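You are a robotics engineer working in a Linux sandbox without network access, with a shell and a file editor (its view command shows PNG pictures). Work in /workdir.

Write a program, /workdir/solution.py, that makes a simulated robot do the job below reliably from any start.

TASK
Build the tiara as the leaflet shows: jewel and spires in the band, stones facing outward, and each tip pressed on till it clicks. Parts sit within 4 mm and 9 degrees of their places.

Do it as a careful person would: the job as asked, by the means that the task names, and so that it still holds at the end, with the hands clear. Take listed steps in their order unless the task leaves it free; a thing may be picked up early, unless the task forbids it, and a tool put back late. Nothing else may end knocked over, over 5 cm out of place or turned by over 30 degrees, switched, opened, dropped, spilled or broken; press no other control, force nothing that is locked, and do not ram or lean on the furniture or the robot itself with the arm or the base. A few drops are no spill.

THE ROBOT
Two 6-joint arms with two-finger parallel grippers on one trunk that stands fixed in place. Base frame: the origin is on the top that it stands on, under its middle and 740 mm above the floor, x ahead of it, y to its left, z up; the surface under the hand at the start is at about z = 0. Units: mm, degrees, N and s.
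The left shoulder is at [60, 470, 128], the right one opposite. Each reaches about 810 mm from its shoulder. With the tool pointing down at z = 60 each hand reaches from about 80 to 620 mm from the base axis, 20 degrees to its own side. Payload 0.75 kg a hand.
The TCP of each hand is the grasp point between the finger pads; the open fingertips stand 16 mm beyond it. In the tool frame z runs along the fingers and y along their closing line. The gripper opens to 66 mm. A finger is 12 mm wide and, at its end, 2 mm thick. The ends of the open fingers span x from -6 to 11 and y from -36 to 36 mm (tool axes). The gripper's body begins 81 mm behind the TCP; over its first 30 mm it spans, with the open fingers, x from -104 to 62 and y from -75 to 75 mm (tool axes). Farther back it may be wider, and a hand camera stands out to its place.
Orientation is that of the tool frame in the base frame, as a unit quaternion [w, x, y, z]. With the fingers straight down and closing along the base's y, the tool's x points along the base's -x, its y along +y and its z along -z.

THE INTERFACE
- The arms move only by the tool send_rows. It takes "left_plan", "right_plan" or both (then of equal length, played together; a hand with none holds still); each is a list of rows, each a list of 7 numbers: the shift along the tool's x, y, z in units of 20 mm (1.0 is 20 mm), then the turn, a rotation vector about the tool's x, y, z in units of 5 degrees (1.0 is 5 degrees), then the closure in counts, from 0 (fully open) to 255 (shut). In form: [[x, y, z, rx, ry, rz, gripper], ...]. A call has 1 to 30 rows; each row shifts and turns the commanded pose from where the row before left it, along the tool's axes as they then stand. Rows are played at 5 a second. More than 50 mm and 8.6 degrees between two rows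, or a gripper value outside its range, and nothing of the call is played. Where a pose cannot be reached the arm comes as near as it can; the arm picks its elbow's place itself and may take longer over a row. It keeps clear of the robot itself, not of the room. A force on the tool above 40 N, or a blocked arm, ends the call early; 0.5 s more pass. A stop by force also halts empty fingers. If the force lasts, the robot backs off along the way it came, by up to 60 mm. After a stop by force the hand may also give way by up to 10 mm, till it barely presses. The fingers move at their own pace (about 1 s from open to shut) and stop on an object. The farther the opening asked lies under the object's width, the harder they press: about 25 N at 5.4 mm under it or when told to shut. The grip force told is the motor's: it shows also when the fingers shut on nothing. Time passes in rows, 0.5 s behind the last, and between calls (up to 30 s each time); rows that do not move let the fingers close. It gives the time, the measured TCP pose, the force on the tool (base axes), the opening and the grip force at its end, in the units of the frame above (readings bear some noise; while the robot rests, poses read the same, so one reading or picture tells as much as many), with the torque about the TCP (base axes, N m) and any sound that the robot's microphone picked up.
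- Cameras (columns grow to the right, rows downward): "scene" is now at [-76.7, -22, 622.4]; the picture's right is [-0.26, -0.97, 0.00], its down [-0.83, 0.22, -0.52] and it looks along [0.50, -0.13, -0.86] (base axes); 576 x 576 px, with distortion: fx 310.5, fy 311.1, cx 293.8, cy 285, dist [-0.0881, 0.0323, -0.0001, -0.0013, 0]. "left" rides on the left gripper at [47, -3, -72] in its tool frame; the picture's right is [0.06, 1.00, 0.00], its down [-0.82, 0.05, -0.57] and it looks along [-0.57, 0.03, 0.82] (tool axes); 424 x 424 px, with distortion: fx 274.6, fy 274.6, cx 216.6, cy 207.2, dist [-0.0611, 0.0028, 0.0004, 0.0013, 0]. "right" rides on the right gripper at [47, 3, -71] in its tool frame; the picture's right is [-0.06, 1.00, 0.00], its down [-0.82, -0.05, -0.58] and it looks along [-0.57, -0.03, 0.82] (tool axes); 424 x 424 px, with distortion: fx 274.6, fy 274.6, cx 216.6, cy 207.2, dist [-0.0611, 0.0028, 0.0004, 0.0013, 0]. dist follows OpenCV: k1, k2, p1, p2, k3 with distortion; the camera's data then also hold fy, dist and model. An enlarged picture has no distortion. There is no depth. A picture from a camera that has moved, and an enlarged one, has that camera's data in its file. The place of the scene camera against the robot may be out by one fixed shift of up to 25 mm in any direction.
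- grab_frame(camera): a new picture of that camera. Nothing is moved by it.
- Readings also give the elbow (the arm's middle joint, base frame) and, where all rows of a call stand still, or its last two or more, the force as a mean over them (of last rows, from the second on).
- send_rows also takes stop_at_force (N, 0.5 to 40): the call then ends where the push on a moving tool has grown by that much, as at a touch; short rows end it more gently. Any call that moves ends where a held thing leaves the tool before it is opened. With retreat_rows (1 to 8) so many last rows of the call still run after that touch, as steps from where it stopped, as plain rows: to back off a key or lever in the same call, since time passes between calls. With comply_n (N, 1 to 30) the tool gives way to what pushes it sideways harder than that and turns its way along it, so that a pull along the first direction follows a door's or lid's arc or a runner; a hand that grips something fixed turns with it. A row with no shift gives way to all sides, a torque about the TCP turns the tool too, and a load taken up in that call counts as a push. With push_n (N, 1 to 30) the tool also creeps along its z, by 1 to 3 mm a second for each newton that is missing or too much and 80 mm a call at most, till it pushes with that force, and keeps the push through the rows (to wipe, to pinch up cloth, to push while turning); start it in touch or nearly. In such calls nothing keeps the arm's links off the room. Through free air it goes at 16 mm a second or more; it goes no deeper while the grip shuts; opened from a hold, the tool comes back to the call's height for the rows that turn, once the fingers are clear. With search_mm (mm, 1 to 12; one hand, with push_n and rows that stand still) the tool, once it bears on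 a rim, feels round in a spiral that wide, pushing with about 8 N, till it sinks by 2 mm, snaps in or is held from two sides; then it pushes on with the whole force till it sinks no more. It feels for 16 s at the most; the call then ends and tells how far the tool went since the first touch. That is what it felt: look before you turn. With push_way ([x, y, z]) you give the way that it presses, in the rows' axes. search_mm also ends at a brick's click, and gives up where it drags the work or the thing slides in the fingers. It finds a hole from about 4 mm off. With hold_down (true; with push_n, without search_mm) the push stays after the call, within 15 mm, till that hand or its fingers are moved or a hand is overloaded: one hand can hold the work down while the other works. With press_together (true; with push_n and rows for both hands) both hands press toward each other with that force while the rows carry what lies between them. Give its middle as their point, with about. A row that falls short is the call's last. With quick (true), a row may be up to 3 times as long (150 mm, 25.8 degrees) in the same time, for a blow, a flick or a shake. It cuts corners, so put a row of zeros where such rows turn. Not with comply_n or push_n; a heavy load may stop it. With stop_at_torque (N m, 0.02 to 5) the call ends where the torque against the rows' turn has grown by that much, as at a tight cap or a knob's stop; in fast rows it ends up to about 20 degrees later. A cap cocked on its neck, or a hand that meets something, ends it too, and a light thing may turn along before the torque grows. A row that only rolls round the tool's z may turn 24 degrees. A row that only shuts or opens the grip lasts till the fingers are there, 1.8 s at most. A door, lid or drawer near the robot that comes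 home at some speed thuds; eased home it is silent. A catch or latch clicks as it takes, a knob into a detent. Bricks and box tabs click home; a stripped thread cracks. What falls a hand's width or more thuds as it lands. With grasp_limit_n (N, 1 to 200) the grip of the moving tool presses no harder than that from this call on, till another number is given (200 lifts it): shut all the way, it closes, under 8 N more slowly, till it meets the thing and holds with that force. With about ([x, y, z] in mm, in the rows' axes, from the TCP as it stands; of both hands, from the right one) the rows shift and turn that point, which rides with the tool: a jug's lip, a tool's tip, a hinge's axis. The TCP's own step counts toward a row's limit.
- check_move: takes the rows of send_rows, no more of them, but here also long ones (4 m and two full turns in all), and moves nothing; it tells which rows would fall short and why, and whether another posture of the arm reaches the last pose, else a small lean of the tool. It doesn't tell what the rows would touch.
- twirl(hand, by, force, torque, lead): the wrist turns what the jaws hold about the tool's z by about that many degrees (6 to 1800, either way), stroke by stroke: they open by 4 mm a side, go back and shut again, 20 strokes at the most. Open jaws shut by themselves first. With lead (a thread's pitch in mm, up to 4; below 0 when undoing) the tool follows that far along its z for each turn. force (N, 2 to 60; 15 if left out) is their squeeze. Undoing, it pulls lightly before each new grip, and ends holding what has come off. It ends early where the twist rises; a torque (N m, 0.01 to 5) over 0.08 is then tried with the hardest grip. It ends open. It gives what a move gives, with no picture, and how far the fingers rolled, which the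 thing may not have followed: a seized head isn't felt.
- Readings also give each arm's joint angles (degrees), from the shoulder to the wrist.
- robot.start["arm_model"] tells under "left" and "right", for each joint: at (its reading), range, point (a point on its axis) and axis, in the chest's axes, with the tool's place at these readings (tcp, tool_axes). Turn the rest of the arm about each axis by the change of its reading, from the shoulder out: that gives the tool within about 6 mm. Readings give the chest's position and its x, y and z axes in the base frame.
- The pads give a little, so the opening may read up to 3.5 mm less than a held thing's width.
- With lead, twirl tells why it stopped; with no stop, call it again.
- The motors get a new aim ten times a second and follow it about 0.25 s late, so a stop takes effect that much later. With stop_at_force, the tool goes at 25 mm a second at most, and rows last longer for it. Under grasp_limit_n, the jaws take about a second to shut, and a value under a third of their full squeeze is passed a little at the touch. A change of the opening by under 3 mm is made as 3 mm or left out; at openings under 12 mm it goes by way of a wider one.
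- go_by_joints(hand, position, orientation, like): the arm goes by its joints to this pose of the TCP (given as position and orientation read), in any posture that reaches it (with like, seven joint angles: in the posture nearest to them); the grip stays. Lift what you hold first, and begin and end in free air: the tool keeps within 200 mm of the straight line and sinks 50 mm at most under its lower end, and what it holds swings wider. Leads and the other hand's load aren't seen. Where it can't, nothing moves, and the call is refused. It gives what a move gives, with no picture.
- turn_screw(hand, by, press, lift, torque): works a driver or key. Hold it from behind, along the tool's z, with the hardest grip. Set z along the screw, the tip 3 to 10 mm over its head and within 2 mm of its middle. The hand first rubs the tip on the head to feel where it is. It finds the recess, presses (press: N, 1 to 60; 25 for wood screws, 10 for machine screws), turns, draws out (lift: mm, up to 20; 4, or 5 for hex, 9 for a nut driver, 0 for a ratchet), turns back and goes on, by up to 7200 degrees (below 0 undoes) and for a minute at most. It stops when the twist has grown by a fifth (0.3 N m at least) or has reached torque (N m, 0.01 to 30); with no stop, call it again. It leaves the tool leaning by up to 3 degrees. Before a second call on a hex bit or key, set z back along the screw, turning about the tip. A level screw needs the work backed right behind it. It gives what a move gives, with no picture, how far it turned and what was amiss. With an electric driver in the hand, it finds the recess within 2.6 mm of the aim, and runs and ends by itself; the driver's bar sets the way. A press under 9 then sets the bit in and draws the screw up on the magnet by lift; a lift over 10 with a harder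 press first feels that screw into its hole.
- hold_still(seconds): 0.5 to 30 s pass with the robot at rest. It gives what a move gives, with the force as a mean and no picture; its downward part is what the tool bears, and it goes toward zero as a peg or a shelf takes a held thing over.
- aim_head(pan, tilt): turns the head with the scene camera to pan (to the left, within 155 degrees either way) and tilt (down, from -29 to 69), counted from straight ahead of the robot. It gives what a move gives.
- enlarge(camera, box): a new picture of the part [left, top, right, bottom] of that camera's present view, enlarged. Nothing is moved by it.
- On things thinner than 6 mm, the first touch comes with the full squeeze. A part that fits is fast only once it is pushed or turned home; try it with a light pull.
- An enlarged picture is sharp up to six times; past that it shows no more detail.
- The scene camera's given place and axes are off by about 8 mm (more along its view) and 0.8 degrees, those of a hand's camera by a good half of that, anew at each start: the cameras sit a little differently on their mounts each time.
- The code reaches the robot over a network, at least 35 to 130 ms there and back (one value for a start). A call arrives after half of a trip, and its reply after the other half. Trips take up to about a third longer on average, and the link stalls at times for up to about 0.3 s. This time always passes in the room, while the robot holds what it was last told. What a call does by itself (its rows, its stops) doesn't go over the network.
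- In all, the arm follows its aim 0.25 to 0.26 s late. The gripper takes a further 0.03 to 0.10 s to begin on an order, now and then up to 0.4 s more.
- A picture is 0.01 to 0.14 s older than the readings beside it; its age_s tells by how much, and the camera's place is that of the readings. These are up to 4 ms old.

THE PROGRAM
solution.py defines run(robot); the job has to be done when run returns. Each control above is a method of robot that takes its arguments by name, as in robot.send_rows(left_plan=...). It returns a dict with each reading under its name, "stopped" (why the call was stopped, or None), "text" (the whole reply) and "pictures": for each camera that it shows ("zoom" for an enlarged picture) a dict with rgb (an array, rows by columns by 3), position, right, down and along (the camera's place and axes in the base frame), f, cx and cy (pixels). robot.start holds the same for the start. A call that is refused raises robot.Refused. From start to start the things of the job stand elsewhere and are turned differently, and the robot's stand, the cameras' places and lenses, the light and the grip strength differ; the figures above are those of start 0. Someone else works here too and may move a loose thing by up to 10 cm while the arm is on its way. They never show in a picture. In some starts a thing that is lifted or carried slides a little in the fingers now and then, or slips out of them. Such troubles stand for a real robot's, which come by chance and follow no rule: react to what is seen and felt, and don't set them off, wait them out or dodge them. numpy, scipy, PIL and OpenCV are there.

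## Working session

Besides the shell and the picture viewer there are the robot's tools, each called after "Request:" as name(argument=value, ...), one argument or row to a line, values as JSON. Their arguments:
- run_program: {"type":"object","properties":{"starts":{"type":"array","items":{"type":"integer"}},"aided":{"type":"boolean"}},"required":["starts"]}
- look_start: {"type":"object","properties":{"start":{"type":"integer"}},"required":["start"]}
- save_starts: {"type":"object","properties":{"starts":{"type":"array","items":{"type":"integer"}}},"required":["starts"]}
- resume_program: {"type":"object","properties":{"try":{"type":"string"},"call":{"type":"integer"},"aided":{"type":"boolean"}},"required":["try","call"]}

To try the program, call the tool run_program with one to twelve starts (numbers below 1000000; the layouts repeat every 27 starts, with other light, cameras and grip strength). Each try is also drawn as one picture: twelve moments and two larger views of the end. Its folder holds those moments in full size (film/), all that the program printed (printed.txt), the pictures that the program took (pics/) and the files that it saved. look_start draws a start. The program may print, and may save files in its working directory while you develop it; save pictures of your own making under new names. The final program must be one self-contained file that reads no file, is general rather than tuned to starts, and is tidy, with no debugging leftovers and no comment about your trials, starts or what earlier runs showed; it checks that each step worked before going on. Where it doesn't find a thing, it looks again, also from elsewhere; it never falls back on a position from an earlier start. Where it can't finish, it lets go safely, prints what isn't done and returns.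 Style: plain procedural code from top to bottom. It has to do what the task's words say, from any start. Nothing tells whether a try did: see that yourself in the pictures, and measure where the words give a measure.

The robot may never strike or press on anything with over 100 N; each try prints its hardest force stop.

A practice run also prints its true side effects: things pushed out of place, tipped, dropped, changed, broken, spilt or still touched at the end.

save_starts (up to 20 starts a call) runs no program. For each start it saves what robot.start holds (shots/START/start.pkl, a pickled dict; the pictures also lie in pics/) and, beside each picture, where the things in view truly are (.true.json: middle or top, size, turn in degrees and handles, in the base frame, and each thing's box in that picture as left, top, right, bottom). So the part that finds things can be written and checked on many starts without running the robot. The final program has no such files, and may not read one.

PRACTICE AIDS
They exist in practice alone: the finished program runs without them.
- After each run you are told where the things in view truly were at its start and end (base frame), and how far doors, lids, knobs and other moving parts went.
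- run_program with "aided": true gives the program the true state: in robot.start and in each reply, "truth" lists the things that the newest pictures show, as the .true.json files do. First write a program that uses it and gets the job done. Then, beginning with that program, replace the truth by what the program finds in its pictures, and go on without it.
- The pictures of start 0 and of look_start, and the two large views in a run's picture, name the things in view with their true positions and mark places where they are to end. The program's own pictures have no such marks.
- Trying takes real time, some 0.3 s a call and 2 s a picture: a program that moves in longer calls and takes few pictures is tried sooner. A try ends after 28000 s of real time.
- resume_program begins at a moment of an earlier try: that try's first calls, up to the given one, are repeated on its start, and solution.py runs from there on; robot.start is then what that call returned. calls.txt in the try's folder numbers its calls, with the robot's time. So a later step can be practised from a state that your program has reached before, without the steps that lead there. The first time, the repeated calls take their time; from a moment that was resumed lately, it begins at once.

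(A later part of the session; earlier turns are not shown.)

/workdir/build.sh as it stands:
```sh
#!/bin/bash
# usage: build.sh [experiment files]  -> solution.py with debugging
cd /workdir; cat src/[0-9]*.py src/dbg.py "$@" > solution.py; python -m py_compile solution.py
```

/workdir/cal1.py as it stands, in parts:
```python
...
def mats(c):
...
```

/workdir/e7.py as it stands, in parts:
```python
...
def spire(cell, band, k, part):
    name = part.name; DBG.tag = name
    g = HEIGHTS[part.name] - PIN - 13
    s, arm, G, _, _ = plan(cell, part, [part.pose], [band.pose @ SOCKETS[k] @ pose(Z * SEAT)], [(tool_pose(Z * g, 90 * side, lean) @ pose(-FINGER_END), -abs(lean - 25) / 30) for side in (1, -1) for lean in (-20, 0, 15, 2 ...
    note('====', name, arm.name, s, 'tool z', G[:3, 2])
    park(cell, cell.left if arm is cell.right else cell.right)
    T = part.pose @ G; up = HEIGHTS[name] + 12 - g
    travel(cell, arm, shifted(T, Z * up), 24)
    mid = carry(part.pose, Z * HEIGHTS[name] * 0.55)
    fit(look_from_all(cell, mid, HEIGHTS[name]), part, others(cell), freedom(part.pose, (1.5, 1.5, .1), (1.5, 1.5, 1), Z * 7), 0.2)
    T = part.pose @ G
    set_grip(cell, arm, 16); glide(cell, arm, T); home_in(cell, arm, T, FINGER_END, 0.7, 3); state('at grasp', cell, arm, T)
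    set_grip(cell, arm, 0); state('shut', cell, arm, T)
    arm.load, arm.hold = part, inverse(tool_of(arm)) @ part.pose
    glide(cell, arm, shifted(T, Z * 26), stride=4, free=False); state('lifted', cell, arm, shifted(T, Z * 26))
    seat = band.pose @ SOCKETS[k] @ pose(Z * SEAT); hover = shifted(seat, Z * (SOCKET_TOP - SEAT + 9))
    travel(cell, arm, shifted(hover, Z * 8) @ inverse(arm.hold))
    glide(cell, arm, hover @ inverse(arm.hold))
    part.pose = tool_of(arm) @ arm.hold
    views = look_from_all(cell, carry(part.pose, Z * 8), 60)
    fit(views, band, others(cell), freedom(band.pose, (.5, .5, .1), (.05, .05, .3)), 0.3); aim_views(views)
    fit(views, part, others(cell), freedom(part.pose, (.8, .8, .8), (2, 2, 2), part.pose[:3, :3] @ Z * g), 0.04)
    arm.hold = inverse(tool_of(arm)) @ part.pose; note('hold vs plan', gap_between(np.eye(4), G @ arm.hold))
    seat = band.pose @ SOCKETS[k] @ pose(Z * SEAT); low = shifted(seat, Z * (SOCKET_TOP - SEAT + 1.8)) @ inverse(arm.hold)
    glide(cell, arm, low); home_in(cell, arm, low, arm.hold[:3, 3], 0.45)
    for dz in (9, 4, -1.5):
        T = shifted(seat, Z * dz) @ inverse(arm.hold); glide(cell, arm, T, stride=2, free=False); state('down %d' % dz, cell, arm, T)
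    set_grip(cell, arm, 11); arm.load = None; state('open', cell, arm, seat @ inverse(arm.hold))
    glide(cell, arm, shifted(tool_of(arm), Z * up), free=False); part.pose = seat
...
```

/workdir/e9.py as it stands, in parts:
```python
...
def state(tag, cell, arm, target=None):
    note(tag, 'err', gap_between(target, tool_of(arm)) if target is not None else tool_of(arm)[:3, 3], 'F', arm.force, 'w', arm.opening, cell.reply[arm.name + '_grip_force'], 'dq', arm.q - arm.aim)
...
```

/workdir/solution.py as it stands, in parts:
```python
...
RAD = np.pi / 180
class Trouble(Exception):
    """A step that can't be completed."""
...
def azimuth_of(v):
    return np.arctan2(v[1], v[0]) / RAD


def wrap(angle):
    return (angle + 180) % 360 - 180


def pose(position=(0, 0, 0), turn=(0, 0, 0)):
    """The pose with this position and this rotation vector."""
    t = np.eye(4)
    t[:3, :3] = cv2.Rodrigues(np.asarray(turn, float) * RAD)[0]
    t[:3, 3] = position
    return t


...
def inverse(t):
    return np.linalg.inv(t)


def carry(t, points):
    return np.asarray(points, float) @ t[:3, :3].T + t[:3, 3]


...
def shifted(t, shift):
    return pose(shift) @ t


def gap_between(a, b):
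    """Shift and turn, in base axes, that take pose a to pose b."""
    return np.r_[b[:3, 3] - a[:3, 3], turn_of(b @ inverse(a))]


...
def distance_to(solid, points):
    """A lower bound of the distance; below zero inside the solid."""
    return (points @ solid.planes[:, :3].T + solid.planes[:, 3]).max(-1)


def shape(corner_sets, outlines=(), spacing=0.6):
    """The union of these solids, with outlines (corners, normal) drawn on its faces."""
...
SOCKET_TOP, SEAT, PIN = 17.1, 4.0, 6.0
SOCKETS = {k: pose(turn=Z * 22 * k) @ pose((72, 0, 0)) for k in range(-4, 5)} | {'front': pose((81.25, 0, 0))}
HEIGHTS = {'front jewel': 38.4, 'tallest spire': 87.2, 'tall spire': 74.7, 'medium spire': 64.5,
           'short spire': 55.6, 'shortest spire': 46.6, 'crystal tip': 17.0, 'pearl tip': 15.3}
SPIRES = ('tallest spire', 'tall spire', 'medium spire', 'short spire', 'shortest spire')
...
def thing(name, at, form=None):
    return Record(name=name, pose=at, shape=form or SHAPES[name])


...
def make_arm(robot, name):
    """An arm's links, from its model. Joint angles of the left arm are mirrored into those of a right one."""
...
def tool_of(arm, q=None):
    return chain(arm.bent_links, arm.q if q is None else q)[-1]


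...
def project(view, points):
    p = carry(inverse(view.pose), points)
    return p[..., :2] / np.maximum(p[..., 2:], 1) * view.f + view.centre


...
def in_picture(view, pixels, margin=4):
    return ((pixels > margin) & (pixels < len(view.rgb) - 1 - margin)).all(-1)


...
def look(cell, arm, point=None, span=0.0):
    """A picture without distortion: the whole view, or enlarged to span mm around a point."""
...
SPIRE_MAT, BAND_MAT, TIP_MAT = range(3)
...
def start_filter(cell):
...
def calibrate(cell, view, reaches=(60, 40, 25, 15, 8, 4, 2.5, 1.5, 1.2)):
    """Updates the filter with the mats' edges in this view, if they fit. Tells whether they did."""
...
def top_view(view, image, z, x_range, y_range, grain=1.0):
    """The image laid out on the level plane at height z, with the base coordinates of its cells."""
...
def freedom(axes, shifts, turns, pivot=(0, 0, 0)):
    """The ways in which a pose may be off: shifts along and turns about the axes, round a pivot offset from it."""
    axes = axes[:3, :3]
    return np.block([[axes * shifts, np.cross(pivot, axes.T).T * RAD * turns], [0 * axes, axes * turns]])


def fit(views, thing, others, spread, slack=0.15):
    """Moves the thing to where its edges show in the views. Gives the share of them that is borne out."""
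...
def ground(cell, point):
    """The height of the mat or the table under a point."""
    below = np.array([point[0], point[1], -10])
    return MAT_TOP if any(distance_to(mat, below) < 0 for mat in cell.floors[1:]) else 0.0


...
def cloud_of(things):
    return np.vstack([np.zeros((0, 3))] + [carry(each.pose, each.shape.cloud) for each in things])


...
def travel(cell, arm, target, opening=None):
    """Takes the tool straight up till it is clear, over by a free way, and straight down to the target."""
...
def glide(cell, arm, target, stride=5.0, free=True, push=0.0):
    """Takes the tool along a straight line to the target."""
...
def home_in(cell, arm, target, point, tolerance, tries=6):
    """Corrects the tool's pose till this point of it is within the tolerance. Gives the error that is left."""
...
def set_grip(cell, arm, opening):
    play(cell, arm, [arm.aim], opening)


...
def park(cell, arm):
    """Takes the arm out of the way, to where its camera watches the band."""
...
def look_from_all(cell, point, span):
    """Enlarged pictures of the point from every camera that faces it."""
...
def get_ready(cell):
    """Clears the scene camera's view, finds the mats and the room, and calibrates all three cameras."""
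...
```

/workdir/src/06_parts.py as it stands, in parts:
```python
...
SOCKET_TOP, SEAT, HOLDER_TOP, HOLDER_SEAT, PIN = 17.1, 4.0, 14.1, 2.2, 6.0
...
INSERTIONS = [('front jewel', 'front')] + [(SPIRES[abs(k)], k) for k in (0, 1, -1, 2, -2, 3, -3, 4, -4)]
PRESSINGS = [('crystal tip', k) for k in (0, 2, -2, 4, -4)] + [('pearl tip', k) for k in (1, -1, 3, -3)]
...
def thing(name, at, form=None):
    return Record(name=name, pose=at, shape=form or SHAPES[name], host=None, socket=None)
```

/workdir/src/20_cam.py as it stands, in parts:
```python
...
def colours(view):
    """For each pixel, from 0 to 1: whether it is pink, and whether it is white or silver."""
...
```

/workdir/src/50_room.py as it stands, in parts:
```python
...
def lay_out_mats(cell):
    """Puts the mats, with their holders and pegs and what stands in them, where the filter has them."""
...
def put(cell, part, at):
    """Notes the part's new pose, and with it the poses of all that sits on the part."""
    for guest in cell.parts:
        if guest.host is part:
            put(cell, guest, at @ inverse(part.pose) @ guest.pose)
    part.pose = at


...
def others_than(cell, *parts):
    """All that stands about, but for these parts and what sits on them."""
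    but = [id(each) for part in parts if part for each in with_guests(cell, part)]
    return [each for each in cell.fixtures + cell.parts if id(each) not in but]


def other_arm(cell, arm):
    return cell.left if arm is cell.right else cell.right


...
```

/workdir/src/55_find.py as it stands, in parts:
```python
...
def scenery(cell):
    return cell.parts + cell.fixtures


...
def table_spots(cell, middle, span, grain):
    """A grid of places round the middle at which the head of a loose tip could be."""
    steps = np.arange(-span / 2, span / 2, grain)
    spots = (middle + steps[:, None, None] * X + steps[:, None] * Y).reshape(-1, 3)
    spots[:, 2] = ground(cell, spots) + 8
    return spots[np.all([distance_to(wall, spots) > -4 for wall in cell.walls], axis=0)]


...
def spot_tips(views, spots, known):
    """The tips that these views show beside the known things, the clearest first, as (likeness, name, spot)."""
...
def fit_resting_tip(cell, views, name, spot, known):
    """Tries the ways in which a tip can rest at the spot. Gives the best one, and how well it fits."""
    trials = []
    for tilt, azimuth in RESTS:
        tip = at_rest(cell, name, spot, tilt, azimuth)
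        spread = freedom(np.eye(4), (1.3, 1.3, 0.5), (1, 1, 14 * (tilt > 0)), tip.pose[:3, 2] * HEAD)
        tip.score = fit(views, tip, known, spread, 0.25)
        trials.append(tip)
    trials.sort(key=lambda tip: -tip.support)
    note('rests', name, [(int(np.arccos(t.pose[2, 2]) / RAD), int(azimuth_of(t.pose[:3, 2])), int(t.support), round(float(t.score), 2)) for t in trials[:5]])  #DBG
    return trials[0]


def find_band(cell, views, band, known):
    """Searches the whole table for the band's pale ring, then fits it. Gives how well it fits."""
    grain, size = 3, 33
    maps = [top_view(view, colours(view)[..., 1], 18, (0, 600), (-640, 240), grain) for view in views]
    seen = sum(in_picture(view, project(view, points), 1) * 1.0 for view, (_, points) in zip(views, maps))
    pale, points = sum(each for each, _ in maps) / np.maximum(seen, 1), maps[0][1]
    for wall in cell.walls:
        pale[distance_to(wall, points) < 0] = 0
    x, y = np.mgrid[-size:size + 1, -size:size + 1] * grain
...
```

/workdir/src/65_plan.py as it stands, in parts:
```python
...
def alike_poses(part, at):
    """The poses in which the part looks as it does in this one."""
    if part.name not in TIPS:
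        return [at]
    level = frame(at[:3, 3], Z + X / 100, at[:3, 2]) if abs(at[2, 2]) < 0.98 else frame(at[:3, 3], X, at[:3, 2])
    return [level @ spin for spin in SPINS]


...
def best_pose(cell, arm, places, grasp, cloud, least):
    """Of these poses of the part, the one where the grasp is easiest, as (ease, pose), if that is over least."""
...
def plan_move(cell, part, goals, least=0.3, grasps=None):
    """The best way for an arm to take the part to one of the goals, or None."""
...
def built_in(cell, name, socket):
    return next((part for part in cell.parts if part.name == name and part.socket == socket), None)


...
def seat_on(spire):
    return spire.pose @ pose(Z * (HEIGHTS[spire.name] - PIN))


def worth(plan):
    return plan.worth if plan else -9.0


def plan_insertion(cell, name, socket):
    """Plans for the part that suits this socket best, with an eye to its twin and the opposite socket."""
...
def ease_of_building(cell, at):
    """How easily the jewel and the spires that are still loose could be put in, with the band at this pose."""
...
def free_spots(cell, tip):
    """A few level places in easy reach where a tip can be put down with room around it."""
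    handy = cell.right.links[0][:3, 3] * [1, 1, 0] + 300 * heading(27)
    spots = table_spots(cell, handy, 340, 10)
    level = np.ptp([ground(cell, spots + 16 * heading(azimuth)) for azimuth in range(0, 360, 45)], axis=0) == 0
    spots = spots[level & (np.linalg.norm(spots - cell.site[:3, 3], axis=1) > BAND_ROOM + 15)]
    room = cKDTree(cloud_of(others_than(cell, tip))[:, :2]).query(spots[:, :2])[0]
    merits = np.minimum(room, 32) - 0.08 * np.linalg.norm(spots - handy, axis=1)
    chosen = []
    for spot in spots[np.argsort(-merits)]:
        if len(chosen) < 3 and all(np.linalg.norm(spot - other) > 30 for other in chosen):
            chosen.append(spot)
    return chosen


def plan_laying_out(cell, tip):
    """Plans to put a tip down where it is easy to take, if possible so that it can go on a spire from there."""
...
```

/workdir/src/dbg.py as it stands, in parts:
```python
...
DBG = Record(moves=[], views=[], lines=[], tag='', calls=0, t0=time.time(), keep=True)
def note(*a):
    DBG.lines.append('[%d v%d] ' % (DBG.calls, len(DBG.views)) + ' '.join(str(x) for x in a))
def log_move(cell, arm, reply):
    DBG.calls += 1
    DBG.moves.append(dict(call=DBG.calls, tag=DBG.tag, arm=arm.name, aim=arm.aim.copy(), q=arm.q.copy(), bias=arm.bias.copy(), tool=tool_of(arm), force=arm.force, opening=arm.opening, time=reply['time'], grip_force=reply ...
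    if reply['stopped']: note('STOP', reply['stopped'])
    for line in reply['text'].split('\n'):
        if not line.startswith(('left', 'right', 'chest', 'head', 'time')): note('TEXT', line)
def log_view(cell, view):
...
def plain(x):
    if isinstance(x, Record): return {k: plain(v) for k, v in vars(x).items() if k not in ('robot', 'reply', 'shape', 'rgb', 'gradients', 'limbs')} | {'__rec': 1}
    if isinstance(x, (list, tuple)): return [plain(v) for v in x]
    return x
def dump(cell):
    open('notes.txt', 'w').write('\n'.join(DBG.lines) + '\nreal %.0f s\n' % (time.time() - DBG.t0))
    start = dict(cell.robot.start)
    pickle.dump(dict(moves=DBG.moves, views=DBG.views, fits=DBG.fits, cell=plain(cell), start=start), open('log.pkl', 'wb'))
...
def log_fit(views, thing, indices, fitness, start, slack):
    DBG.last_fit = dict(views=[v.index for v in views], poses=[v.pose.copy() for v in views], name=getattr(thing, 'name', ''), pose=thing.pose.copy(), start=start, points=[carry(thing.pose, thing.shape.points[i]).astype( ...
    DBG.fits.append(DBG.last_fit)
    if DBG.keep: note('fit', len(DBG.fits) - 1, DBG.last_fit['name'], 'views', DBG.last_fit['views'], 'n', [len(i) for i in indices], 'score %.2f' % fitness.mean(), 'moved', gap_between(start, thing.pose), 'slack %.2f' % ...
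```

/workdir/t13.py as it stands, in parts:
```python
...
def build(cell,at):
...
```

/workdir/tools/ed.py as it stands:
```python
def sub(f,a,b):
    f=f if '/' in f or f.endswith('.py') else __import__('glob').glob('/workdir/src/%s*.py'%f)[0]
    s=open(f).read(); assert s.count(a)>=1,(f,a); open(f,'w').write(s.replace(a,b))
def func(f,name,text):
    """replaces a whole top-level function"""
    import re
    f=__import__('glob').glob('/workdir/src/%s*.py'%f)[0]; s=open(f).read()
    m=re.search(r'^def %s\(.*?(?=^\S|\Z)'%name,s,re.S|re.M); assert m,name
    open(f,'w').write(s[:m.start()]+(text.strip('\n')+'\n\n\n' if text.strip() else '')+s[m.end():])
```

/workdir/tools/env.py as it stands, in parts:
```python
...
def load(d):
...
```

```bash
cd /workdir; export OMP_NUM_THREADS=1; python - <<'E'
import sys; sys.path.insert(0,'tools')
from ed import *
func('55','find_band','''
def refit(cell, views, part, spread, slack, least):
    """Fits the part anew, and with it all that sits on it, unless the fit is poorer than least. Tells which."""
    trial = thing(part.name, part.pose)
    good = fit(views, trial, [each for each in scenery(cell) if each is not part], spread, slack) >= least
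    if good:
        put(cell, part, trial.pose)
    return good


def find_band(cell, views):
    """Searches the whole table for the band's pale ring, and fits the band to it. Tells whether it fits."""
    grain, size = 3, 33
    maps = [top_view(view, colours(view)[..., 1], 18, (0, 600), (-640, 240), grain) for view in views]
    points = maps[0][1]
    seen = sum(in_picture(view, project(view, points), 1) for view in views)
    pale = (sum(each for each, _ in maps) / np.maximum(seen, 1)).astype(np.float32)
    for wall in cell.walls:
        pale[distance_to(wall, points) < 0] = 0
    x, y = np.mgrid[-size:size + 1, -size:size + 1] * grain
    off_ring = np.abs(np.hypot(x, y) - 73.5)
    scores = []
    for azimuth in range(0, 360, 10):
        angle = np.abs(wrap(np.arctan2(y, x) / RAD - azimuth))
        ring = (off_ring < np.where(angle < 93, 5, 3)) & (angle < 146)
        beside = (off_ring > 11) & (off_ring < 18) | (off_ring < 5) & (angle > 152)
        scores.append(cv2.filter2D(pale, -1, ring / ring.sum() - beside / beside.sum(), borderType=cv2.BORDER_CONSTANT))
    turn, *where = np.unravel_index(np.argmax(scores), np.shape(scores))
    note('band ring %.2f' % np.max(scores), points[tuple(where)], turn * 10)  #DBG
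    middle = points[tuple(where)] * [1, 1, 0]
    views = look_from_all(cell, middle + 15 * Z, 230)
    trials = []
    for azimuth in 10 * turn + np.array([0, -14, 14]):
        trial = thing('band', pose(middle, Z * azimuth))
        feet = ground(cell, carry(trial.pose, trial.shape.cloud))
        trial.pose[2, 3] = feet.max() * (1 if feet.mean() > 6 else 0.8)
        tilt = 0.3 if np.ptp(feet) == 0 else 3
        for share in (1, 0.3):
            spread = freedom(trial.pose, (3, 3, tilt / 2), (tilt, tilt, 4)) * share
            trial.score = fit(views, trial, others_than(cell, cell.band), spread, 0.3)
        trials.append(trial)
    best = max(trials, key=lambda trial: trial.score)
    if best.score > 0.3:
        put(cell, cell.band, best.pose)
    return best.score > 0.3


def head_of(tip):
    return carry(tip.pose, Z * HEAD)


def loose_tips(cell):
    return [part for part in cell.parts if part.name in TIPS and part.host is None]


def find_tips(cell, views):
    """Looks all over the table for as many tips of each kind as are still to go on."""
    cell.parts = [part for part in cell.parts if part.name not in TIPS or part.host is not None]
    known = scenery(cell)
    for likeness, name, spot in spot_tips(views, table_spots(cell, np.array([290, -230, 0]), 800, 1.5), known):
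        if likeness > 0.45 and sum(part.name == name for part in cell.parts) < sum(n == name for n, _ in PRESSINGS):
            near = [view for view in views if in_picture(view, project(view, spot), 30)]
            cell.parts.append(fit_resting_tip(cell, near[:2], name, spot, known))
            note('tip %.2f' % likeness, spot)  #DBG


def find_tip_again(cell, tip):
    """Takes a close look at a tip and at its neighbours. Tells whether it is still about where it was."""
    views = look_from_all(cell, head_of(tip), 80)
    tips = loose_tips(cell)
    known = others_than(cell, *tips)
    here = False
    for likeness, name, spot in spot_tips(views, table_spots(cell, head_of(tip), 56, 1.0), known):
        same = min(tips, key=lambda each: np.linalg.norm(head_of(each) - spot) + 99 * (each.name != name), default=None)
        note('again %.2f' % likeness, name, spot, same and head_of(same))  #DBG
        if same and same.name == name and np.linalg.norm(head_of(same) - spot) < 24:
            seen = fit_resting_tip(cell, views, name, spot, others_than(cell, same))
            if seen.score > 0.25:
                same.pose, here = seen.pose, here or same is tip
                tips = [each for each in tips if each is not same]
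    return here


def find_again(cell, part, point):
    """Takes a close look at a part, round this point. Tells whether it is still about where it was."""
    if part.name in TIPS:
        return find_tip_again(cell, part)
    if part is cell.band:
        return refit(cell, look_from_all(cell, point, 110), part, freedom(part.pose, (1, 1, 0.4), (0.4, 0.4, 0.8)), 0.3, 0.3)
    views = look_from_all(cell, carry(part.pose, part.shape.middle), HEIGHTS[part.name] + 15)
    return refit(cell, views, part, freedom(part.pose, (2, 2, 0.2), (1.5, 1.5, 1.5), part.pose[:3, 2] * 7), 0.25, 0.33)
''')
E
cat > src/80_work.py <<'E'
# ---------------------------------------------------------------- taking and putting down

def raised(at, height):
    return shifted(at, Z * height)


def holding(arm):
    return arm.grip == 255 and arm.opening > 1.2


def come_over(cell, planner):
    """Brings a hand over the part that the planner chooses, and checks the plan from there. Gives the plan."""
    for _ in range(4):
        plan = planner()
        if plan is None:
            return None
        arm, part, grasp = plan.arm, plan.part, plan.grasp
        note('PLAN', part.name, arm.name, 'ease %.1f' % plan.ease, 'opening', grasp.opening, 'lean', [int(np.arccos(-(t @ grasp.tool)[2, 2]) / RAD) for t in (plan.start, plan.goal)], plan.start[:3, 3], plan.goal[:3, 3])  #DBG
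        park(cell, other_arm(cell, arm))
        travel(cell, arm, raised(plan.start @ grasp.tool, 30), grasp.opening + 8)
        if not find_again(cell, part, carry(plan.start @ grasp.tool, PAD)):
            raise Trouble('the %s is not where it was' % part.name)
        start = min(alike_poses(part, part.pose), key=lambda at: np.abs(gap_between(at, plan.start)[3:]).max())
        cloud = cloud_of(others_than(cell, part))
        if np.abs(gap_between(start, plan.start)).max() < 14 and \
                best_pose(cell, arm, [start], grasp, cloud, min(plan.ease / 2, 1))[1] is not None:
            part.pose = plan.start = start
            return plan
    raise Trouble('the %s is hard to make out' % part.name)


def take(cell, plan):
    """Grips the part from above and lifts it."""
    arm, part = plan.arm, plan.part
    target = plan.start @ plan.grasp.tool
    set_grip(cell, arm, plan.grasp.opening)
    glide(cell, arm, raised(target, 13))
    home_in(cell, arm, raised(target, 13), PAD, 0.9, 3)
    glide(cell, arm, target, 3, free=False)
    for _ in range(2):
        miss = carry(tool_of(arm), PAD) - carry(target, PAD)
        if np.linalg.norm(miss) > 1.1:
            glide(cell, arm, target, 3, free=False)
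    miss = carry(tool_of(arm), PAD) - carry(target, PAD)
    state('at grasp', cell, arm, target)  #DBG
    if np.linalg.norm(miss) > 3.5:
        raise Trouble('the fingers did not get round the %s' % part.name)
    set_grip(cell, arm, 0)
    if not holding(arm):
        raise Trouble('the fingers missed the %s' % part.name)
    arm.load, arm.hold, arm.taken = part, inverse(target) @ part.pose, Record(host=part.host, pose=part.pose)
    arm.hold[[0, 2], 3] = (inverse(tool_of(arm)) @ part.pose)[[0, 2], 3]
    part.host = None
    state('shut', cell, arm, target)  #DBG
    glide(cell, arm, raised(tool_of(arm), 24), 4, free=False)
    follow_load(cell, arm)


def follow_load(cell, arm):
    """Notes where the load has got to."""
    if not holding(arm):
        raise Trouble('the %s slipped out of the fingers' % arm.load.name)
    put(cell, arm.load, tool_of(arm) @ arm.hold)


def release(cell, arm, opening):
    """Opens the fingers and takes them straight up, off the part."""
    part = arm.load
    follow_load(cell, arm)
    set_grip(cell, arm, opening)
    arm.load = None
    top = carry(part.pose, part.shape.points)[:, 2].max()
    glide(cell, arm, raised(tool_of(arm), top + 12 - carry(tool_of(arm), PAD)[2]), free=False)


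def put_down(cell, arm, goal):
    """Sets the load down on the table or on a mat."""
    part = arm.load
    travel(cell, arm, raised(goal, 22) @ inverse(arm.hold))
    follow_load(cell, arm)
    glide(cell, arm, raised(goal, 6) @ inverse(arm.hold))
    glide(cell, arm, raised(goal, -0.5) @ inverse(arm.hold), 2, free=False)
    state('put down', cell, arm, goal @ inverse(arm.hold))  #DBG
    release(cell, arm, arm.opening + 9)
    put(cell, part, goal)


def lay_out(cell, tip):
    """Takes a tip to a handy place."""
    DBG.tag = 'lay out'  #DBG
    plan = come_over(cell, lambda: plan_laying_out(cell, tip))
    if plan is None:
        raise Trouble('a %s lies where it cannot be gripped' % tip.name)
    take(cell, plan)
    put_down(cell, plan.arm, plan.goal)


# ---------------------------------------------------------------- joining

def line_up(cell, arm, host, place, entry):
    """Holds the load just over its place on the host, going by pictures of both. Gives the tool's pose at that place.

    The place is given in the host's frame; entry is how far above it the load first meets the host.
    """
    part = arm.load
    upright = host.name in SPIRES
    for turn in range(4):
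        goal = host.pose @ place @ inverse(arm.hold)
        if turn == 0:
            travel(cell, arm, raised(goal, entry + 16))
            glide(cell, arm, raised(goal, entry + 7))
        follow_load(cell, arm)
        views = look_from_all(cell, carry(host.pose @ place, Z * (entry + 3)), 64)
        doubt = 1.0 if turn == 0 else 0.4
        spread = freedom(host.pose, (1, 1, 0.4), (1.2, 1.2, 1), Z * 7) if upright else \
            freedom(host.pose, (1.2, 1.2, 0.2), (0.05, 0.05, 0.6))
        if not refit(cell, views, host, spread * doubt, 0.3, 0.3):
            raise Trouble('the %s is not where it was' % host.name)
        for view in views:
            view.pose = view.pose @ pose((*-view.slip, 0))
        tool = tool_of(arm)
        spread = freedom(tool, (1, 0.4, 1), (1.5, 4 if upright else 2, 1.5), carry(tool, PAD) - part.pose[:3, 3])
        if not (refit(cell, views, part, spread * doubt, 0.04, 0.38) or refit(cell, views, part, spread * 3, 0.04, 0.3)):
            raise Trouble('the %s is not held as it was' % part.name)
        arm.hold = inverse(tool) @ part.pose
        before, goal = goal, host.pose @ place @ inverse(arm.hold)
        change = np.linalg.norm(carry(goal, arm.hold[:3, 3]) - carry(before, arm.hold[:3, 3])) + \
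            np.linalg.norm(gap_between(before, goal)) / 4
        note('line up', turn, 'change %.2f' % change, gap_between(before, goal))  #DBG
        height = entry + (2 if change < 3 else 7)
        glide(cell, arm, raised(goal, height))
        if change < 3:
            home_in(cell, arm, raised(goal, height), arm.hold[:3, 3], 0.45)
            if change < 1:
                break
    return goal


def short_of(arm, goal):
    """Where the foot of the load is, against where it would be with the tool at the goal."""
    return carry(tool_of(arm), arm.hold[:3, 3]) - carry(goal, arm.hold[:3, 3])


def insert(cell, arm, host, place, entry):
    """Slides the tab of the load into a slot of the host and lets go."""
    part = arm.load
    for _ in range(4):
        goal = line_up(cell, arm, host, place, entry)
        glide(cell, arm, raised(goal, entry - 6), 2, free=False)
        state('entered', cell, arm, goal)  #DBG
        if short_of(arm, goal)[2] < entry - 2:
            for push in (0, 5, 10):
                glide(cell, arm, raised(goal, -1.2), 2, free=False, push=push)
                state('down %d' % push, cell, arm, goal)  #DBG
                if short_of(arm, goal)[2] < 1.3:
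                    release(cell, arm, arm.opening + 9)
                    part.pose, part.host = host.pose @ place, host
                    return
        glide(cell, arm, raised(goal, entry + 10), 3, free=False)
    raise Trouble('the %s does not go into its slot' % part.name)


def press(cell, arm, goal):
    """Presses down toward the goal, ever harder, till the tip clicks. Tells whether it did."""
    cell.sounds, aside = '', np.zeros(3)
    for height, push in [(2.5, 0)] + [(0, push) for push in (0, 5, 10, 14, 18, 22, 26, 30, 34, 38)]:
        glide(cell, arm, shifted(goal, aside + Z * height), 2, free=False, push=push)
        miss = short_of(arm, goal)
        note('press', height, push, miss, 'F', arm.force, 'w', arm.opening)  #DBG
        if 'snap' in cell.sounds or 'click' in cell.sounds:
            return True
        if np.hypot(*miss[:2]) > 4 or miss[2] < -2 or push >= 14 and miss[2] > PIN - 0.5:
            break
        aside[:2] = np.clip(aside[:2] - 0.5 * miss[:2], -2.5, 2.5)
    return False


def press_on(cell, arm, spire, place):
    """Presses the tip in the hand onto the spire's pin and lets go. Tells whether it clicked."""
    tip = arm.load
    for _ in range(4):
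        goal = line_up(cell, arm, spire, place, PIN)
        clicked = press(cell, arm, goal)
        depth = min(short_of(arm, goal)[2], PIN)
        on_pin = clicked or depth < PIN - 1.5 and np.hypot(*short_of(arm, goal)[:2]) < 3
        glide(cell, arm, raised(goal, depth + (0 if on_pin else 10)), 3, free=False)
        if on_pin:
            release(cell, arm, arm.opening + 8)
            tip.pose, tip.host = spire.pose @ place, spire
            return clicked
    raise Trouble('the %s does not go onto its pin' % tip.name)


def sits_well(cell, part):
    """Whether the pictures show the part at the pose noted for it."""
    before = part.pose
    views = look_from_all(cell, carry(before, part.shape.middle), max(HEIGHTS[part.name] + 20, 64))
    seen = refit(cell, views, part, freedom(before, (1, 1, 1.2), (1.5, 1.5, 1.5), before[:3, 2] * 7), 0.3, 0.3)
    gap = gap_between(before, part.pose)
    note('SITS', seen, gap)  #DBG
    return seen and np.linalg.norm(gap[:3]) < 3.5 and np.linalg.norm(gap[3:]) < 7


def build_in(cell, name, socket):
    """Puts a jewel or a spire of this kind into this socket of the band."""
    plan = come_over(cell, lambda: plan_insertion(cell, name, socket))
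    if plan is None:
        raise Trouble('no %s is within reach' % name)
    take(cell, plan)
    insert(cell, plan.arm, cell.band, SOCKETS[socket] @ pose(Z * SEAT), SOCKET_TOP - SEAT)
    if not sits_well(cell, plan.part):
        raise Trouble('the %s does not sit in its socket' % name)
    plan.part.socket = socket


def crown(cell, name, socket):
    """Presses a tip of this kind onto the spire in this socket."""
    spire = built_in(cell, SPIRES[abs(socket)], socket)
    for _ in range(3):
        tips = [tip for tip in loose_tips(cell) if tip.name == name]
        if not tips:
            raise Trouble('no %s was found' % name)
        tip = max(tips, key=lambda tip: worth(plan_move(cell, tip, [seat_on(spire)])))
        DBG.tag = '%s %s' % (name, socket)  #DBG
        plan = come_over(cell, lambda: plan_move(cell, tip, [seat_on(spire)], 2.0 if not tip.laid_out else 0.3))
        if plan:
            take(cell, plan)
            clicked = press_on(cell, plan.arm, spire, inverse(spire.pose) @ plan.goal)
            if not sits_well(cell, tip):
                tip.host = None
                raise Trouble('the %s does not sit on its spire' % name)
            if not clicked:
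                raise Trouble('the %s did not click' % name)
            tip.socket = socket
            return
        lay_out(cell, tip)
        tip.laid_out = True
    raise Trouble('no way was found to put a %s on' % name)
E
cat > src/90_main.py <<'E'
# ---------------------------------------------------------------- the job

def overview(cell):
    return [look(cell, None, np.array([x, y, 5.0]), 230) for x in (150, 300, 450) for y in (-500, -335, -170, -5, 160)]


def take_stock(cell):
    """Looks at the whole table with the arms out of the way, and notes where everything is."""
    DBG.tag = 'stock'  #DBG
    for arm in cell.arms:
        park(cell, arm)
    cell.covariance[:9, :9] += np.diag([3.0, 3.0, 1.0] * 3) ** 2
    for mat in cell.mats:
        calibrate(cell, look(cell, None, mat[:3, 3], 330))
    lay_out_mats(cell)
    views = overview(cell)
    if not find_band(cell, views):
        raise Trouble('the band was not found')
    find_tips(cell, views)


def choose_site(cell):
    """The pose of the band, flat on its mat, at which the tiara is easiest to build."""
    mat = cell.mats[BAND_MAT]
    sites = [pose(carry(mat, (x, y, 0.1)), Z * azimuth)
             for x, y in ((-18, 12), (8, 12), (-18, -12)) for azimuth in range(165, 256, 15)]
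    return max(sites, key=lambda site: ease_of_building(cell, site))


def set_up_band(cell):
    """Clears the band's mat of tips, and turns the band so that both arms can work on it."""
    cell.site = choose_site(cell)
    note('SITE', cell.site[:3, 3], azimuth_of(cell.site[:3, 0]), ease_of_building(cell, cell.site))  #DBG
    for tip in loose_tips(cell):
        if np.linalg.norm(head_of(tip) - cell.site[:3, 3]) < BAND_ROOM:
            lay_out(cell, tip)
    DBG.tag = 'band'  #DBG
    plan = come_over(cell, lambda: plan_move(cell, cell.band, [cell.site]))
    if plan is None:
        raise Trouble('the band cannot be moved to its mat')
    take(cell, plan)
    put_down(cell, plan.arm, plan.goal)
    park(cell, plan.arm)
    if not refit(cell, look_from_all(cell, cell.site[:3, 3], 230), cell.band,
                 freedom(cell.site, (2, 2, 0.2), (0.1, 0.1, 2)), 0.3, 0.3):
        raise Trouble('the band is not where it was put')


def let_go(cell):
    for arm in cell.arms:
        if arm.load and holding(arm):
            if arm.taken.host:
                insert(cell, arm, arm.taken.host, pose(Z * HOLDER_SEAT), HOLDER_TOP - HOLDER_SEAT)
            else:
                put_down(cell, arm, arm.taken.pose)
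        arm.load = None


def run(robot):
    cell = Record(robot=robot, parts=[], sounds='', site=None)
    cell.left, cell.right = cell.arms = [make_arm(robot, 'left'), make_arm(robot, 'right')]
    start_filter(cell)
    try:
        get_ready(cell)
        cell.band = thing('band', pose(-500 * Z))
        cell.parts.append(cell.band)
        for attempt in range(5):
            try:
                let_go(cell)
                take_stock(cell)
                if cell.site is None or np.abs(gap_between(cell.site, cell.band.pose)).max() > 15:
                    set_up_band(cell)
                for name, socket in INSERTIONS:
                    DBG.tag = '%s %s' % (name, socket)  #DBG
                    if not built_in(cell, name, socket):
                        build_in(cell, name, socket)
                for name, socket in PRESSINGS:
                    if not built_in(cell, name, socket):
                        crown(cell, name, socket)
                break
            except Trouble as trouble:
                note('TROUBLE', trouble)  #DBG
                look_from_all(cell, carry(tool_of(cell.last), PAD), 90)  #DBG
                print(trouble)
        for arm in cell.arms:
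            park(cell, arm)
        print('missing', [step for step in INSERTIONS + PRESSINGS if not built_in(cell, *step)])
    finally:
        dump(cell)
E
python - <<'E'
import sys; sys.path.insert(0,'tools')
from ed import *
sub('06',"host=None, socket=None)","host=None, socket=None, laid_out=False)")
s=open('src/dbg.py').read()
s=s.replace("    DBG.calls += 1\n    DBG.moves","    DBG.calls += 1; cell.last = arm\n    DBG.moves").replace("'gradients', 'limbs')","'gradients', 'limbs', 'last')").replace("not k.startswith(('left', 'right', 'chest', 'head', 'pictures', 'time'))","not k.startswith(('left', 'right', 'chest', 'head ', 'pictures', 'time'))").replace("line.startswith(('left', 'right', 'chest', 'head', 'time'))","line.startswith(('left', 'right', 'chest', 'head ', 'time'))")
s=s.replace("    DBG.fits.append(DBG.last_fit)\n    if DBG.keep:","    if DBG.last_fit['name'] in TIPS and __import__('sys')._getframe(2).f_code.co_name == 'fit_resting_tip':\n        thing.last_fit = DBG.last_fit; return\n    DBG.fits.append(DBG.last_fit)\n    if DBG.keep:")
s=s.replace("'gradients', 'limbs', 'last')","'gradients', 'limbs', 'last', 'last_fit')")
s+='''def state(tag, cell, arm, target):
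    note(tag, 'err', gap_between(target, tool_of(arm)), 'F', arm.force, 'w', arm.opening, cell.reply[arm.name + '_grip_force'], 'q', arm.q.round())
'''
open('src/dbg.py','w').write(s)
sub('55',"    note('rests', name,","    if hasattr(trials[0], 'last_fit'): DBG.fits.append(trials[0].last_fit)  #DBG\n    note('rests', len(DBG.fits) - 1, name,")
E
./build.sh; python -m pyflakes solution.py 2>/dev/null | head; wc -l solution.py
```

```text
1812 solution.py
```

Request:
run_program(
  starts=[0,13,17],
)

```text
start 0: the program ran to its end; ended at 1174 s after 941 calls; force stops 0; side effects: none; picture: runs/017_start0/film.png
truly, at the start (base frame, mm): tiara band middle [391.0, -130.0, 17.0], turned -169.0 degrees; front jewel middle [256.0, 131.0, 29.0], turned -92.0 degrees; shortest spire middle [256.0, 37.0, 33.0], turned -92.0 degrees; short spire middle [324.0, 35.0, 38.0], turned -92.0 degrees; medium spire middle [328.0, 129.0, 42.0], turned -92.0 degrees; tall spire middle [396.0, 127.0, 47.0], turned -92.0 degrees; tallest spire middle [263.0, 178.0, 53.0], turned -92.0 degrees; tall spire middle [397.0, 174.0, 47.0], turned -92.0 degrees; medium spire middle [326.0, 82.0, 42.0], turned -92.0 degrees; short spire middle [258.0, 84.0, 38.0], turned -92.0 degrees; shortest spire middle [329.0, 176.0, 33.0], turned -92.0 degrees; crystal tip middle [352.0, -433.0, 7.0], turned 142.0 degrees; pearl tip middle [292.0, -349.0, 16.0], turned -56.0 degrees; crystal tip middle [350.0, -342.0, 15.0], turned -50.0 degrees; pearl tip middle [359.0, -396.0, 16.0], turned -62.0 degrees; crystal tip middle [195.0, -177.0, 15.0], turned -123.0 degrees
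truly, at the end (base frame, mm): tiara band middle [265.0, -105.0, 17.0], turned -60.0 degrees; front jewel middle [202.0, -141.0, 32.0], turned -61.0 degrees; shortest spire middle [308.0, -163.0, 36.0], turned 27.0 degrees; short spire middle [217.0, -57.0, 40.0], turned -127.0 degrees; medium spire middle [205.0, -82.0, 45.0], turned -105.0 degrees; tall spire middle [230.0, -156.0, 50.0], turned -38.0 degrees; tallest spire middle [212.0, -135.0, 56.0], turned -61.0 degrees; tall spire middle [203.0, -109.0, 50.0], turned -82.0 degrees; medium spire middle [254.0, -168.0, 45.0], turned -16.0 degrees; short spire middle [281.0, -171.0, 40.0], turned 6.0 degrees; shortest spire middle [236.0, -38.0, 36.0], turned -149.0 degrees; crystal tip middle [236.0, -38.0, 62.0], turned -30.0 degrees; pearl tip middle [203.0, -109.0, 89.0], turned 108.0 degrees; crystal tip middle [308.0, -163.0, 62.0], turned -99.0 degrees; pearl tip middle [217.0, -57.0, 70.0], turned -30.0 degrees; crystal tip middle [212.0, -135.0, 102.0], turned 24.0 degrees
missing []

start 13: the program ran to its end; ended at 841 s after 693 calls; force stops 0; side effects: none; picture: runs/017_start13/film.png
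truly, at the start (base frame, mm): tiara band middle [396.0, -187.0, 17.0], turned -6.0 degrees; front jewel middle [279.0, 74.0, 29.0], turned -89.0 degrees; shortest spire middle [284.0, -20.0, 33.0], turned -89.0 degrees; short spire middle [352.0, -19.0, 38.0], turned -89.0 degrees; medium spire middle [350.0, 75.0, 42.0], turned -89.0 degrees; tall spire middle [418.0, 77.0, 47.0], turned -89.0 degrees; tallest spire middle [283.0, 121.0, 53.0], turned -89.0 degrees; tall spire middle [417.0, 124.0, 47.0], turned -89.0 degrees; medium spire middle [351.0, 28.0, 42.0], turned -89.0 degrees; short spire middle [283.0, 27.0, 38.0], turned -89.0 degrees; shortest spire middle [349.0, 122.0, 33.0], turned -89.0 degrees; crystal tip middle [328.0, -503.0, 9.0], turned -75.0 degrees; pearl tip middle [361.0, -490.0, 8.0], turned -25.0 degrees; crystal tip middle [219.0, -476.0, 7.0], turned 6.0 degrees; pearl tip middle [367.0, -441.0, 16.0], turned 128.0 degrees; crystal tip middle [261.0, -152.0, 15.0], turned 40.0 degrees
truly, at the end (base frame, mm): tiara band middle [293.0, -159.0, 17.0], turned -60.0 degrees; front jewel middle [230.0, -195.0, 32.0], turned -60.0 degrees; shortest spire middle [264.0, -92.0, 36.0], turned -148.0 degrees; short spire middle [244.0, -111.0, 40.0], turned -125.0 degrees; medium spire middle [283.0, -222.0, 45.0], turned -16.0 degrees; tall spire middle [258.0, -210.0, 50.0], turned -38.0 degrees; tallest spire middle [240.0, -190.0, 56.0], turned -60.0 degrees; tall spire middle [231.0, -164.0, 50.0], turned -84.0 degrees; medium spire middle [232.0, -136.0, 45.0], turned -104.0 degrees; short spire middle [310.0, -225.0, 40.0], turned 6.0 degrees; shortest spire middle [336.0, -217.0, 36.0], turned 28.0 degrees; crystal tip middle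 [328.0, -503.0, 9.0], turned -75.0 degrees; pearl tip middle [361.0, -490.0, 8.0], turned -25.0 degrees; crystal tip middle [219.0, -476.0, 7.0], turned 6.0 degrees; pearl tip middle [367.0, -441.0, 16.0], turned 128.0 degrees; crystal tip middle [329.0, -298.0, 7.0], turned 31.0 degrees
the shortest spire is not where it was
the crystal tip does not sit on its spire
the band was not found
the band was not found
the band was not found
missing [('crystal tip', 0), ('crystal tip', 2), ('crystal tip', -2), ('crystal tip', 4), ('crystal tip', -4), ('pearl tip', 1), ('pearl tip', -1), ('pearl tip', 3), ('pearl tip', -3)]

start 17: the program ran to its end; ended at 589 s after 529 calls; force stops 0; side effects: none; picture: runs/017_start17/film.png
truly, at the start (base frame, mm): tiara band middle [319.0, -165.0, 17.0], turned -90.0 degrees; front jewel middle [286.0, 74.0, 29.0], turned -91.0 degrees; shortest spire middle [287.0, -20.0, 33.0], turned -91.0 degrees; short spire middle [355.0, -21.0, 38.0], turned -91.0 degrees; medium spire middle [357.0, 73.0, 42.0], turned -91.0 degrees; tall spire middle [425.0, 71.0, 47.0], turned -91.0 degrees; tallest spire middle [292.0, 121.0, 53.0], turned -91.0 degrees; tall spire middle [426.0, 118.0, 47.0], turned -91.0 degrees; medium spire middle [356.0, 26.0, 42.0], turned -91.0 degrees; short spire middle [288.0, 27.0, 38.0], turned -91.0 degrees; shortest spire middle [358.0, 120.0, 33.0], turned -91.0 degrees; crystal tip middle [427.0, -273.0, 9.0], turned 66.0 degrees; pearl tip middle [199.0, -480.0, 8.0], turned 107.0 degrees; crystal tip middle [439.0, -492.0, 7.0], turned -146.0 degrees; pearl tip middle [397.0, -444.0, 16.0], turned 67.0 degrees; crystal tip middle [474.0, -168.0, 7.0], turned 45.0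 degrees
truly, at the end (base frame, mm): tiara band middle [288.0, -153.0, 17.0], turned -90.0 degrees; front jewel middle [215.0, -153.0, 32.0], turned -90.0 degrees; shortest spire middle [280.0, -23.0, 33.0], turned -91.0 degrees; short spire middle [269.0, -87.0, 40.0], turned -157.0 degrees; medium spire middle [247.0, -203.0, 45.0], turned -45.0 degrees; tall spire middle [232.0, -179.0, 50.0], turned -68.0 degrees; tallest spire middle [226.0, -153.0, 56.0], turned -90.0 degrees; tall spire middle [232.0, -126.0, 50.0], turned -112.0 degrees; medium spire middle [246.0, -103.0, 45.0], turned -134.0 degrees; short spire middle [269.0, -218.0, 40.0], turned -24.0 degrees; shortest spire middle [353.0, 117.0, 33.0], turned -91.0 degrees; crystal tip middle [427.0, -273.0, 9.0], turned 66.0 degrees; pearl tip middle [199.0, -480.0, 8.0], turned 107.0 degrees; crystal tip middle [439.0, -492.0, 7.0], turned -146.0 degrees; pearl tip middle [397.0, -444.0, 16.0], turned 67.0 degrees; crystal tip middle [474.0, -168.0, 7.0], turned 45.0 degrees
the shortest spire is not where it was
the band was not found
the band was not found
the band was not found
the band was not found
missing [('shortest spire', 4), ('shortest spire', -4), ('crystal tip', 0), ('crystal tip', 2), ('crystal tip', -2), ('crystal tip', 4), ('crystal tip', -4), ('pearl tip', 1), ('pearl tip', -1), ('pearl tip', 3), ('pearl tip', -3)]
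```

```bash
cd /workdir; for s in 13 17; do echo == $s; grep -n -B4 -A3 TROUBLE runs/017_start$s/notes.txt | cut -c1-190 | head -40; tail -1 runs/017_start$s/notes.txt; done; tail -1 runs/017_start0/notes.txt
```

```text
== 13
227-[466 v167] fit 72 short spire views [164, 165, 166] n [264, 274, 87] score 0.58 moved [ 0.05  0.35 -0.06 -0.42 -0.02  0.81] slack 0.29
228-[466 v167] SITS True [ 0.05  0.35 -0.06 -0.42 -0.02  0.81]
229-[466 v167] PLAN shortest spire right ease 3.4 opening 16 lean [35, 35] [354.46 116.31  10.2 ] [ 335.28 -221.76   12.41]
230-[472 v170] fit 73 shortest spire views [167, 168, 169] n [231, 204, 87] score 0.29 moved [-1.32 -0.89 -0.03  0.22  0.79  1.57] slack 0.35
231:[472 v170] TROUBLE the shortest spire is not where it was
232-[480 v174] cal right 541 842 rms 0.28 surprise 7.2 True
233-[481 v175] cal None 718 737 rms 0.06 surprise 4.0 True
234-[482 v176] cal None 940 958 rms 0.06 surprise 2.2 True
--
312-[607 v228] press 0 5 [ 0.9  -1.32 -1.35] F [-0.1  0.5  3.3] w 13.0
313-[608 v228] press 0 10 [ 2.37 -1.77 -3.5 ] F [ 2.1 -0.5  3.4] w 13.0
314-[614 v231] fit 107 crystal tip views [228, 229, 230] n [160, 157, 140] score 0.06 moved [ 1.33  0.8   0.6   0.43 -0.37 -0.03] slack 0.17
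315-[614 v231] SITS False [ 0.  0.  0. -0.  0.  0.]
316:[614 v231] TROUBLE the crystal tip does not sit on its spire
317-[621 v235] cal right 671 820 rms 0.28 surprise 4.9 True
318-[622 v236] cal None 712 734 rms 0.06 surprise 0.4 True
319-[623 v237] cal None 944 963 rms 0.06 surprise 2.3 True
--
324-[642 v256] fit 110 band views [253, 254, 255] n [556, 562, 565] score 0.19 moved [-0.49  1.61 -0.01  0.17  0.08  1.37] slack 0.19
325-[642 v256] fit 111 band views [253, 254, 255] n [556, 562, 565] score 0.19 moved [-0.08 -0.   -0.    0.02  0.02 -0.12] slack 0.21
326-[642 v256] fit 112 band views [253, 254, 255] n [554, 556, 568] score 0.18 moved [-0.71  1.63  0.04  0.38  0.1  -4.67] slack 0.24
327-[642 v256] fit 113 band views [253, 254, 255] n [554, 556, 568] score 0.18 moved [ 0.15 -0.16  0.    0.05  0.01 -0.13] slack 0.27
328:[642 v256] TROUBLE the band was not found
329-[646 v260] cal None 726 752 rms 0.06 surprise 0.1 True
330-[647 v261] cal None 943 960 rms 0.06 surprise 2.0 True
331-[648 v262] cal None 576 624 rms 0.08 surprise 2.8 True
--
335-[666 v280] fit 116 band views [277, 278, 279] n [556, 561, 565] score 0.19 moved [-0.45  1.75 -0.01  0.22  0.11  1.63] slack 0.19
336-[666 v280] fit 117 band views [277, 278, 279] n [556, 561, 565] score 0.19 moved [-0.01  0.03 -0.    0.03  0.02  0.01] slack 0.21
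337-[666 v280] fit 118 band views [277, 278, 279] n [554, 556, 568] score 0.18 moved [-0.72  1.73  0.05  0.34  0.08 -4.49] slack 0.29
338-[666 v280] fit 119 band views [277, 278, 279] n [554, 556, 568] score 0.18 moved [ 0.02 -0.16  0.    0.04  0.01 -0.19] slack 0.30
339:[666 v280] TROUBLE the band was not found
340-[670 v284] cal None 712 733 rms 0.06 surprise 0.1 True
341-[671 v285] cal None 943 961 rms 0.06 surprise 1.9 True
342-[672 v286] cal None 572 623 rms 0.09 surprise 3.0 True
--
346-[690 v304] fit 122 band views [301, 302, 303] n [556, 561, 565] score 0.19 moved [-0.44  1.69 -0.    0.21  0.09  1.55] slack 0.22
347-[690 v304] fit 123 band views [301, 302, 303] n [556, 561, 565] score 0.19 moved [ 0.06 -0.02 -0.    0.02  0.02 -0.12] slack 0.26
348-[690 v304] fit 124 band views [301, 302, 303] n [554, 556, 573] score 0.17 moved [-0.89  1.84  0.04  0.32  0.04 -4.17] slack 0.22
349-[690 v304] fit 125 band views [301, 302, 303] n [554, 556, 568] score 0.17 moved [ 0.15 -0.21  0.01  0.04  0.01 -0.49] slack 0.33
real 785 s
== 17
217-[420 v161] fit 72 short spire views [158, 159, 160] n [266, 202, 222] score 0.52 moved [-0.06  0.39 -0.26  0.53 -0.13 -1.48] slack 0.26
218-[420 v161] SITS True [-0.06  0.39 -0.26  0.53 -0.13 -1.48]
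219-[420 v161] PLAN shortest spire right ease 3.5 opening 16 lean [45, 45] [364.21 119.62  10.2 ] [ 301.26 -224.81   12.43]
220-[426 v164] fit 73 shortest spire views [161, 162, 163] n [290, 288, 284] score 0.29 moved [-5.95  0.79 -0.06  1.01  0.88  2.79] slack 0.33
221:[426 v164] TROUBLE the shortest spire is not where it was
222-[433 v168] cal right 524 682 rms 0.12 surprise 7.2 True
223-[434 v169] cal None 702 722 rms 0.07 surprise 5.4 True
224-[435 v170] cal None 913 1015 rms 0.07 surprise 1.7 True
--
229-[454 v189] fit 76 band views [186, 187, 188] n [532, 566, 567] score 0.20 moved [-1.95  0.44  0.02 -0.16  0.35  2.96] slack 0.16
230-[454 v189] fit 77 band views [186, 187, 188] n [532, 566, 565] score 0.20 moved [-0.    0.03 -0.   -0.01  0.05 -0.02] slack 0.15
231-[454 v189] fit 78 band views [186, 187, 188] n [538, 559, 577] score 0.25 moved [-2.3   1.34  0.08  0.07  0.22  8.07] slack 0.28
232-[454 v189] fit 79 band views [186, 187, 188] n [538, 559, 577] score 0.25 moved [-0.02  0.02  0.01  0.    0.02  0.02] slack 0.26
233:[454 v189] TROUBLE the band was not found
234-[458 v193] cal None 703 728 rms 0.06 surprise 0.4 True
235-[459 v194] cal None 915 1016 rms 0.07 surprise 1.4 True
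236-[460 v195] cal None 610 666 rms 0.08 surprise 2.2 True
--
240-[478 v213] fit 82 band views [210, 211, 212] n [532, 565, 567] score 0.20 moved [-2.26  0.35  0.09 -0.05  0.2   2.65] slack 0.40
241-[478 v213] fit 83 band views [210, 211, 212] n [532, 566, 581] score 0.20 moved [ 0.33 -0.1   0.01 -0.01  0.05  0.31] slack 0.31
242-[478 v213] fit 84 band views [210, 211, 212] n [542, 556, 576] score 0.19 moved [-2.52  1.22  0.06 -0.2  -0.11 -2.68] slack 0.24
243-[478 v213] fit 85 band views [210, 211, 212] n [551, 556, 576] score 0.19 moved [-0.17 -0.17  0.01 -0.   -0.01 -0.34] slack 0.26
244:[478 v213] TROUBLE the band was not found
245-[482 v217] cal None 704 731 rms 0.06 surprise 0.3 True
246-[483 v218] cal None 914 1012 rms 0.07 surprise 1.3 True
247-[484 v219] cal None 607 664 rms 0.08 surprise 2.2 True
--
251-[502 v237] fit 88 band views [234, 235, 236] n [532, 566, 581] score 0.19 moved [-1.99  0.39  0.09 -0.05  0.3   2.96] slack 0.31
252-[502 v237] fit 89 band views [234, 235, 236] n [532, 566, 581] score 0.19 moved [ 0.04  0.05  0.   -0.02  0.05  0.02] slack 0.13
253-[502 v237] fit 90 band views [234, 235, 236] n [538, 559, 577] score 0.24 moved [-2.31  1.36  0.1   0.08  0.25  8.08] slack 0.35
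254-[502 v237] fit 91 band views [234, 235, 236] n [538, 559, 577] score 0.24 moved [-0.02  0.02  0.01  0.    0.03  0.02] slack 0.36
255:[502 v237] TROUBLE the band was not found
256-[506 v241] cal None 703 728 rms 0.06 surprise 0.2 True
257-[507 v242] cal None 914 1022 rms 0.07 surprise 1.1 True
258-[508 v243] cal None 607 666 rms 0.08 surprise 2.2 True
--
262-[526 v261] fit 94 band views [258, 259, 260] n [532, 566, 567] score 0.19 moved [-2.07  0.44  0.09 -0.07  0.32  2.87] slack 0.29
263-[526 v261] fit 95 band views [258, 259, 260] n [532, 566, 581] score 0.19 moved [ 0.1   0.08  0.   -0.01  0.06  0.15] slack 0.15
264-[526 v261] fit 96 band views [258, 259, 260] n [539, 559, 577] score 0.24 moved [-2.27  1.38  0.11  0.06  0.22  8.08] slack 0.39
265-[526 v261] fit 97 band views [258, 259, 260] n [538, 559, 577] score 0.25 moved [-0.03  0.01  0.01  0.    0.02  0.02] slack 0.38
real 553 s
real 1370 s
```

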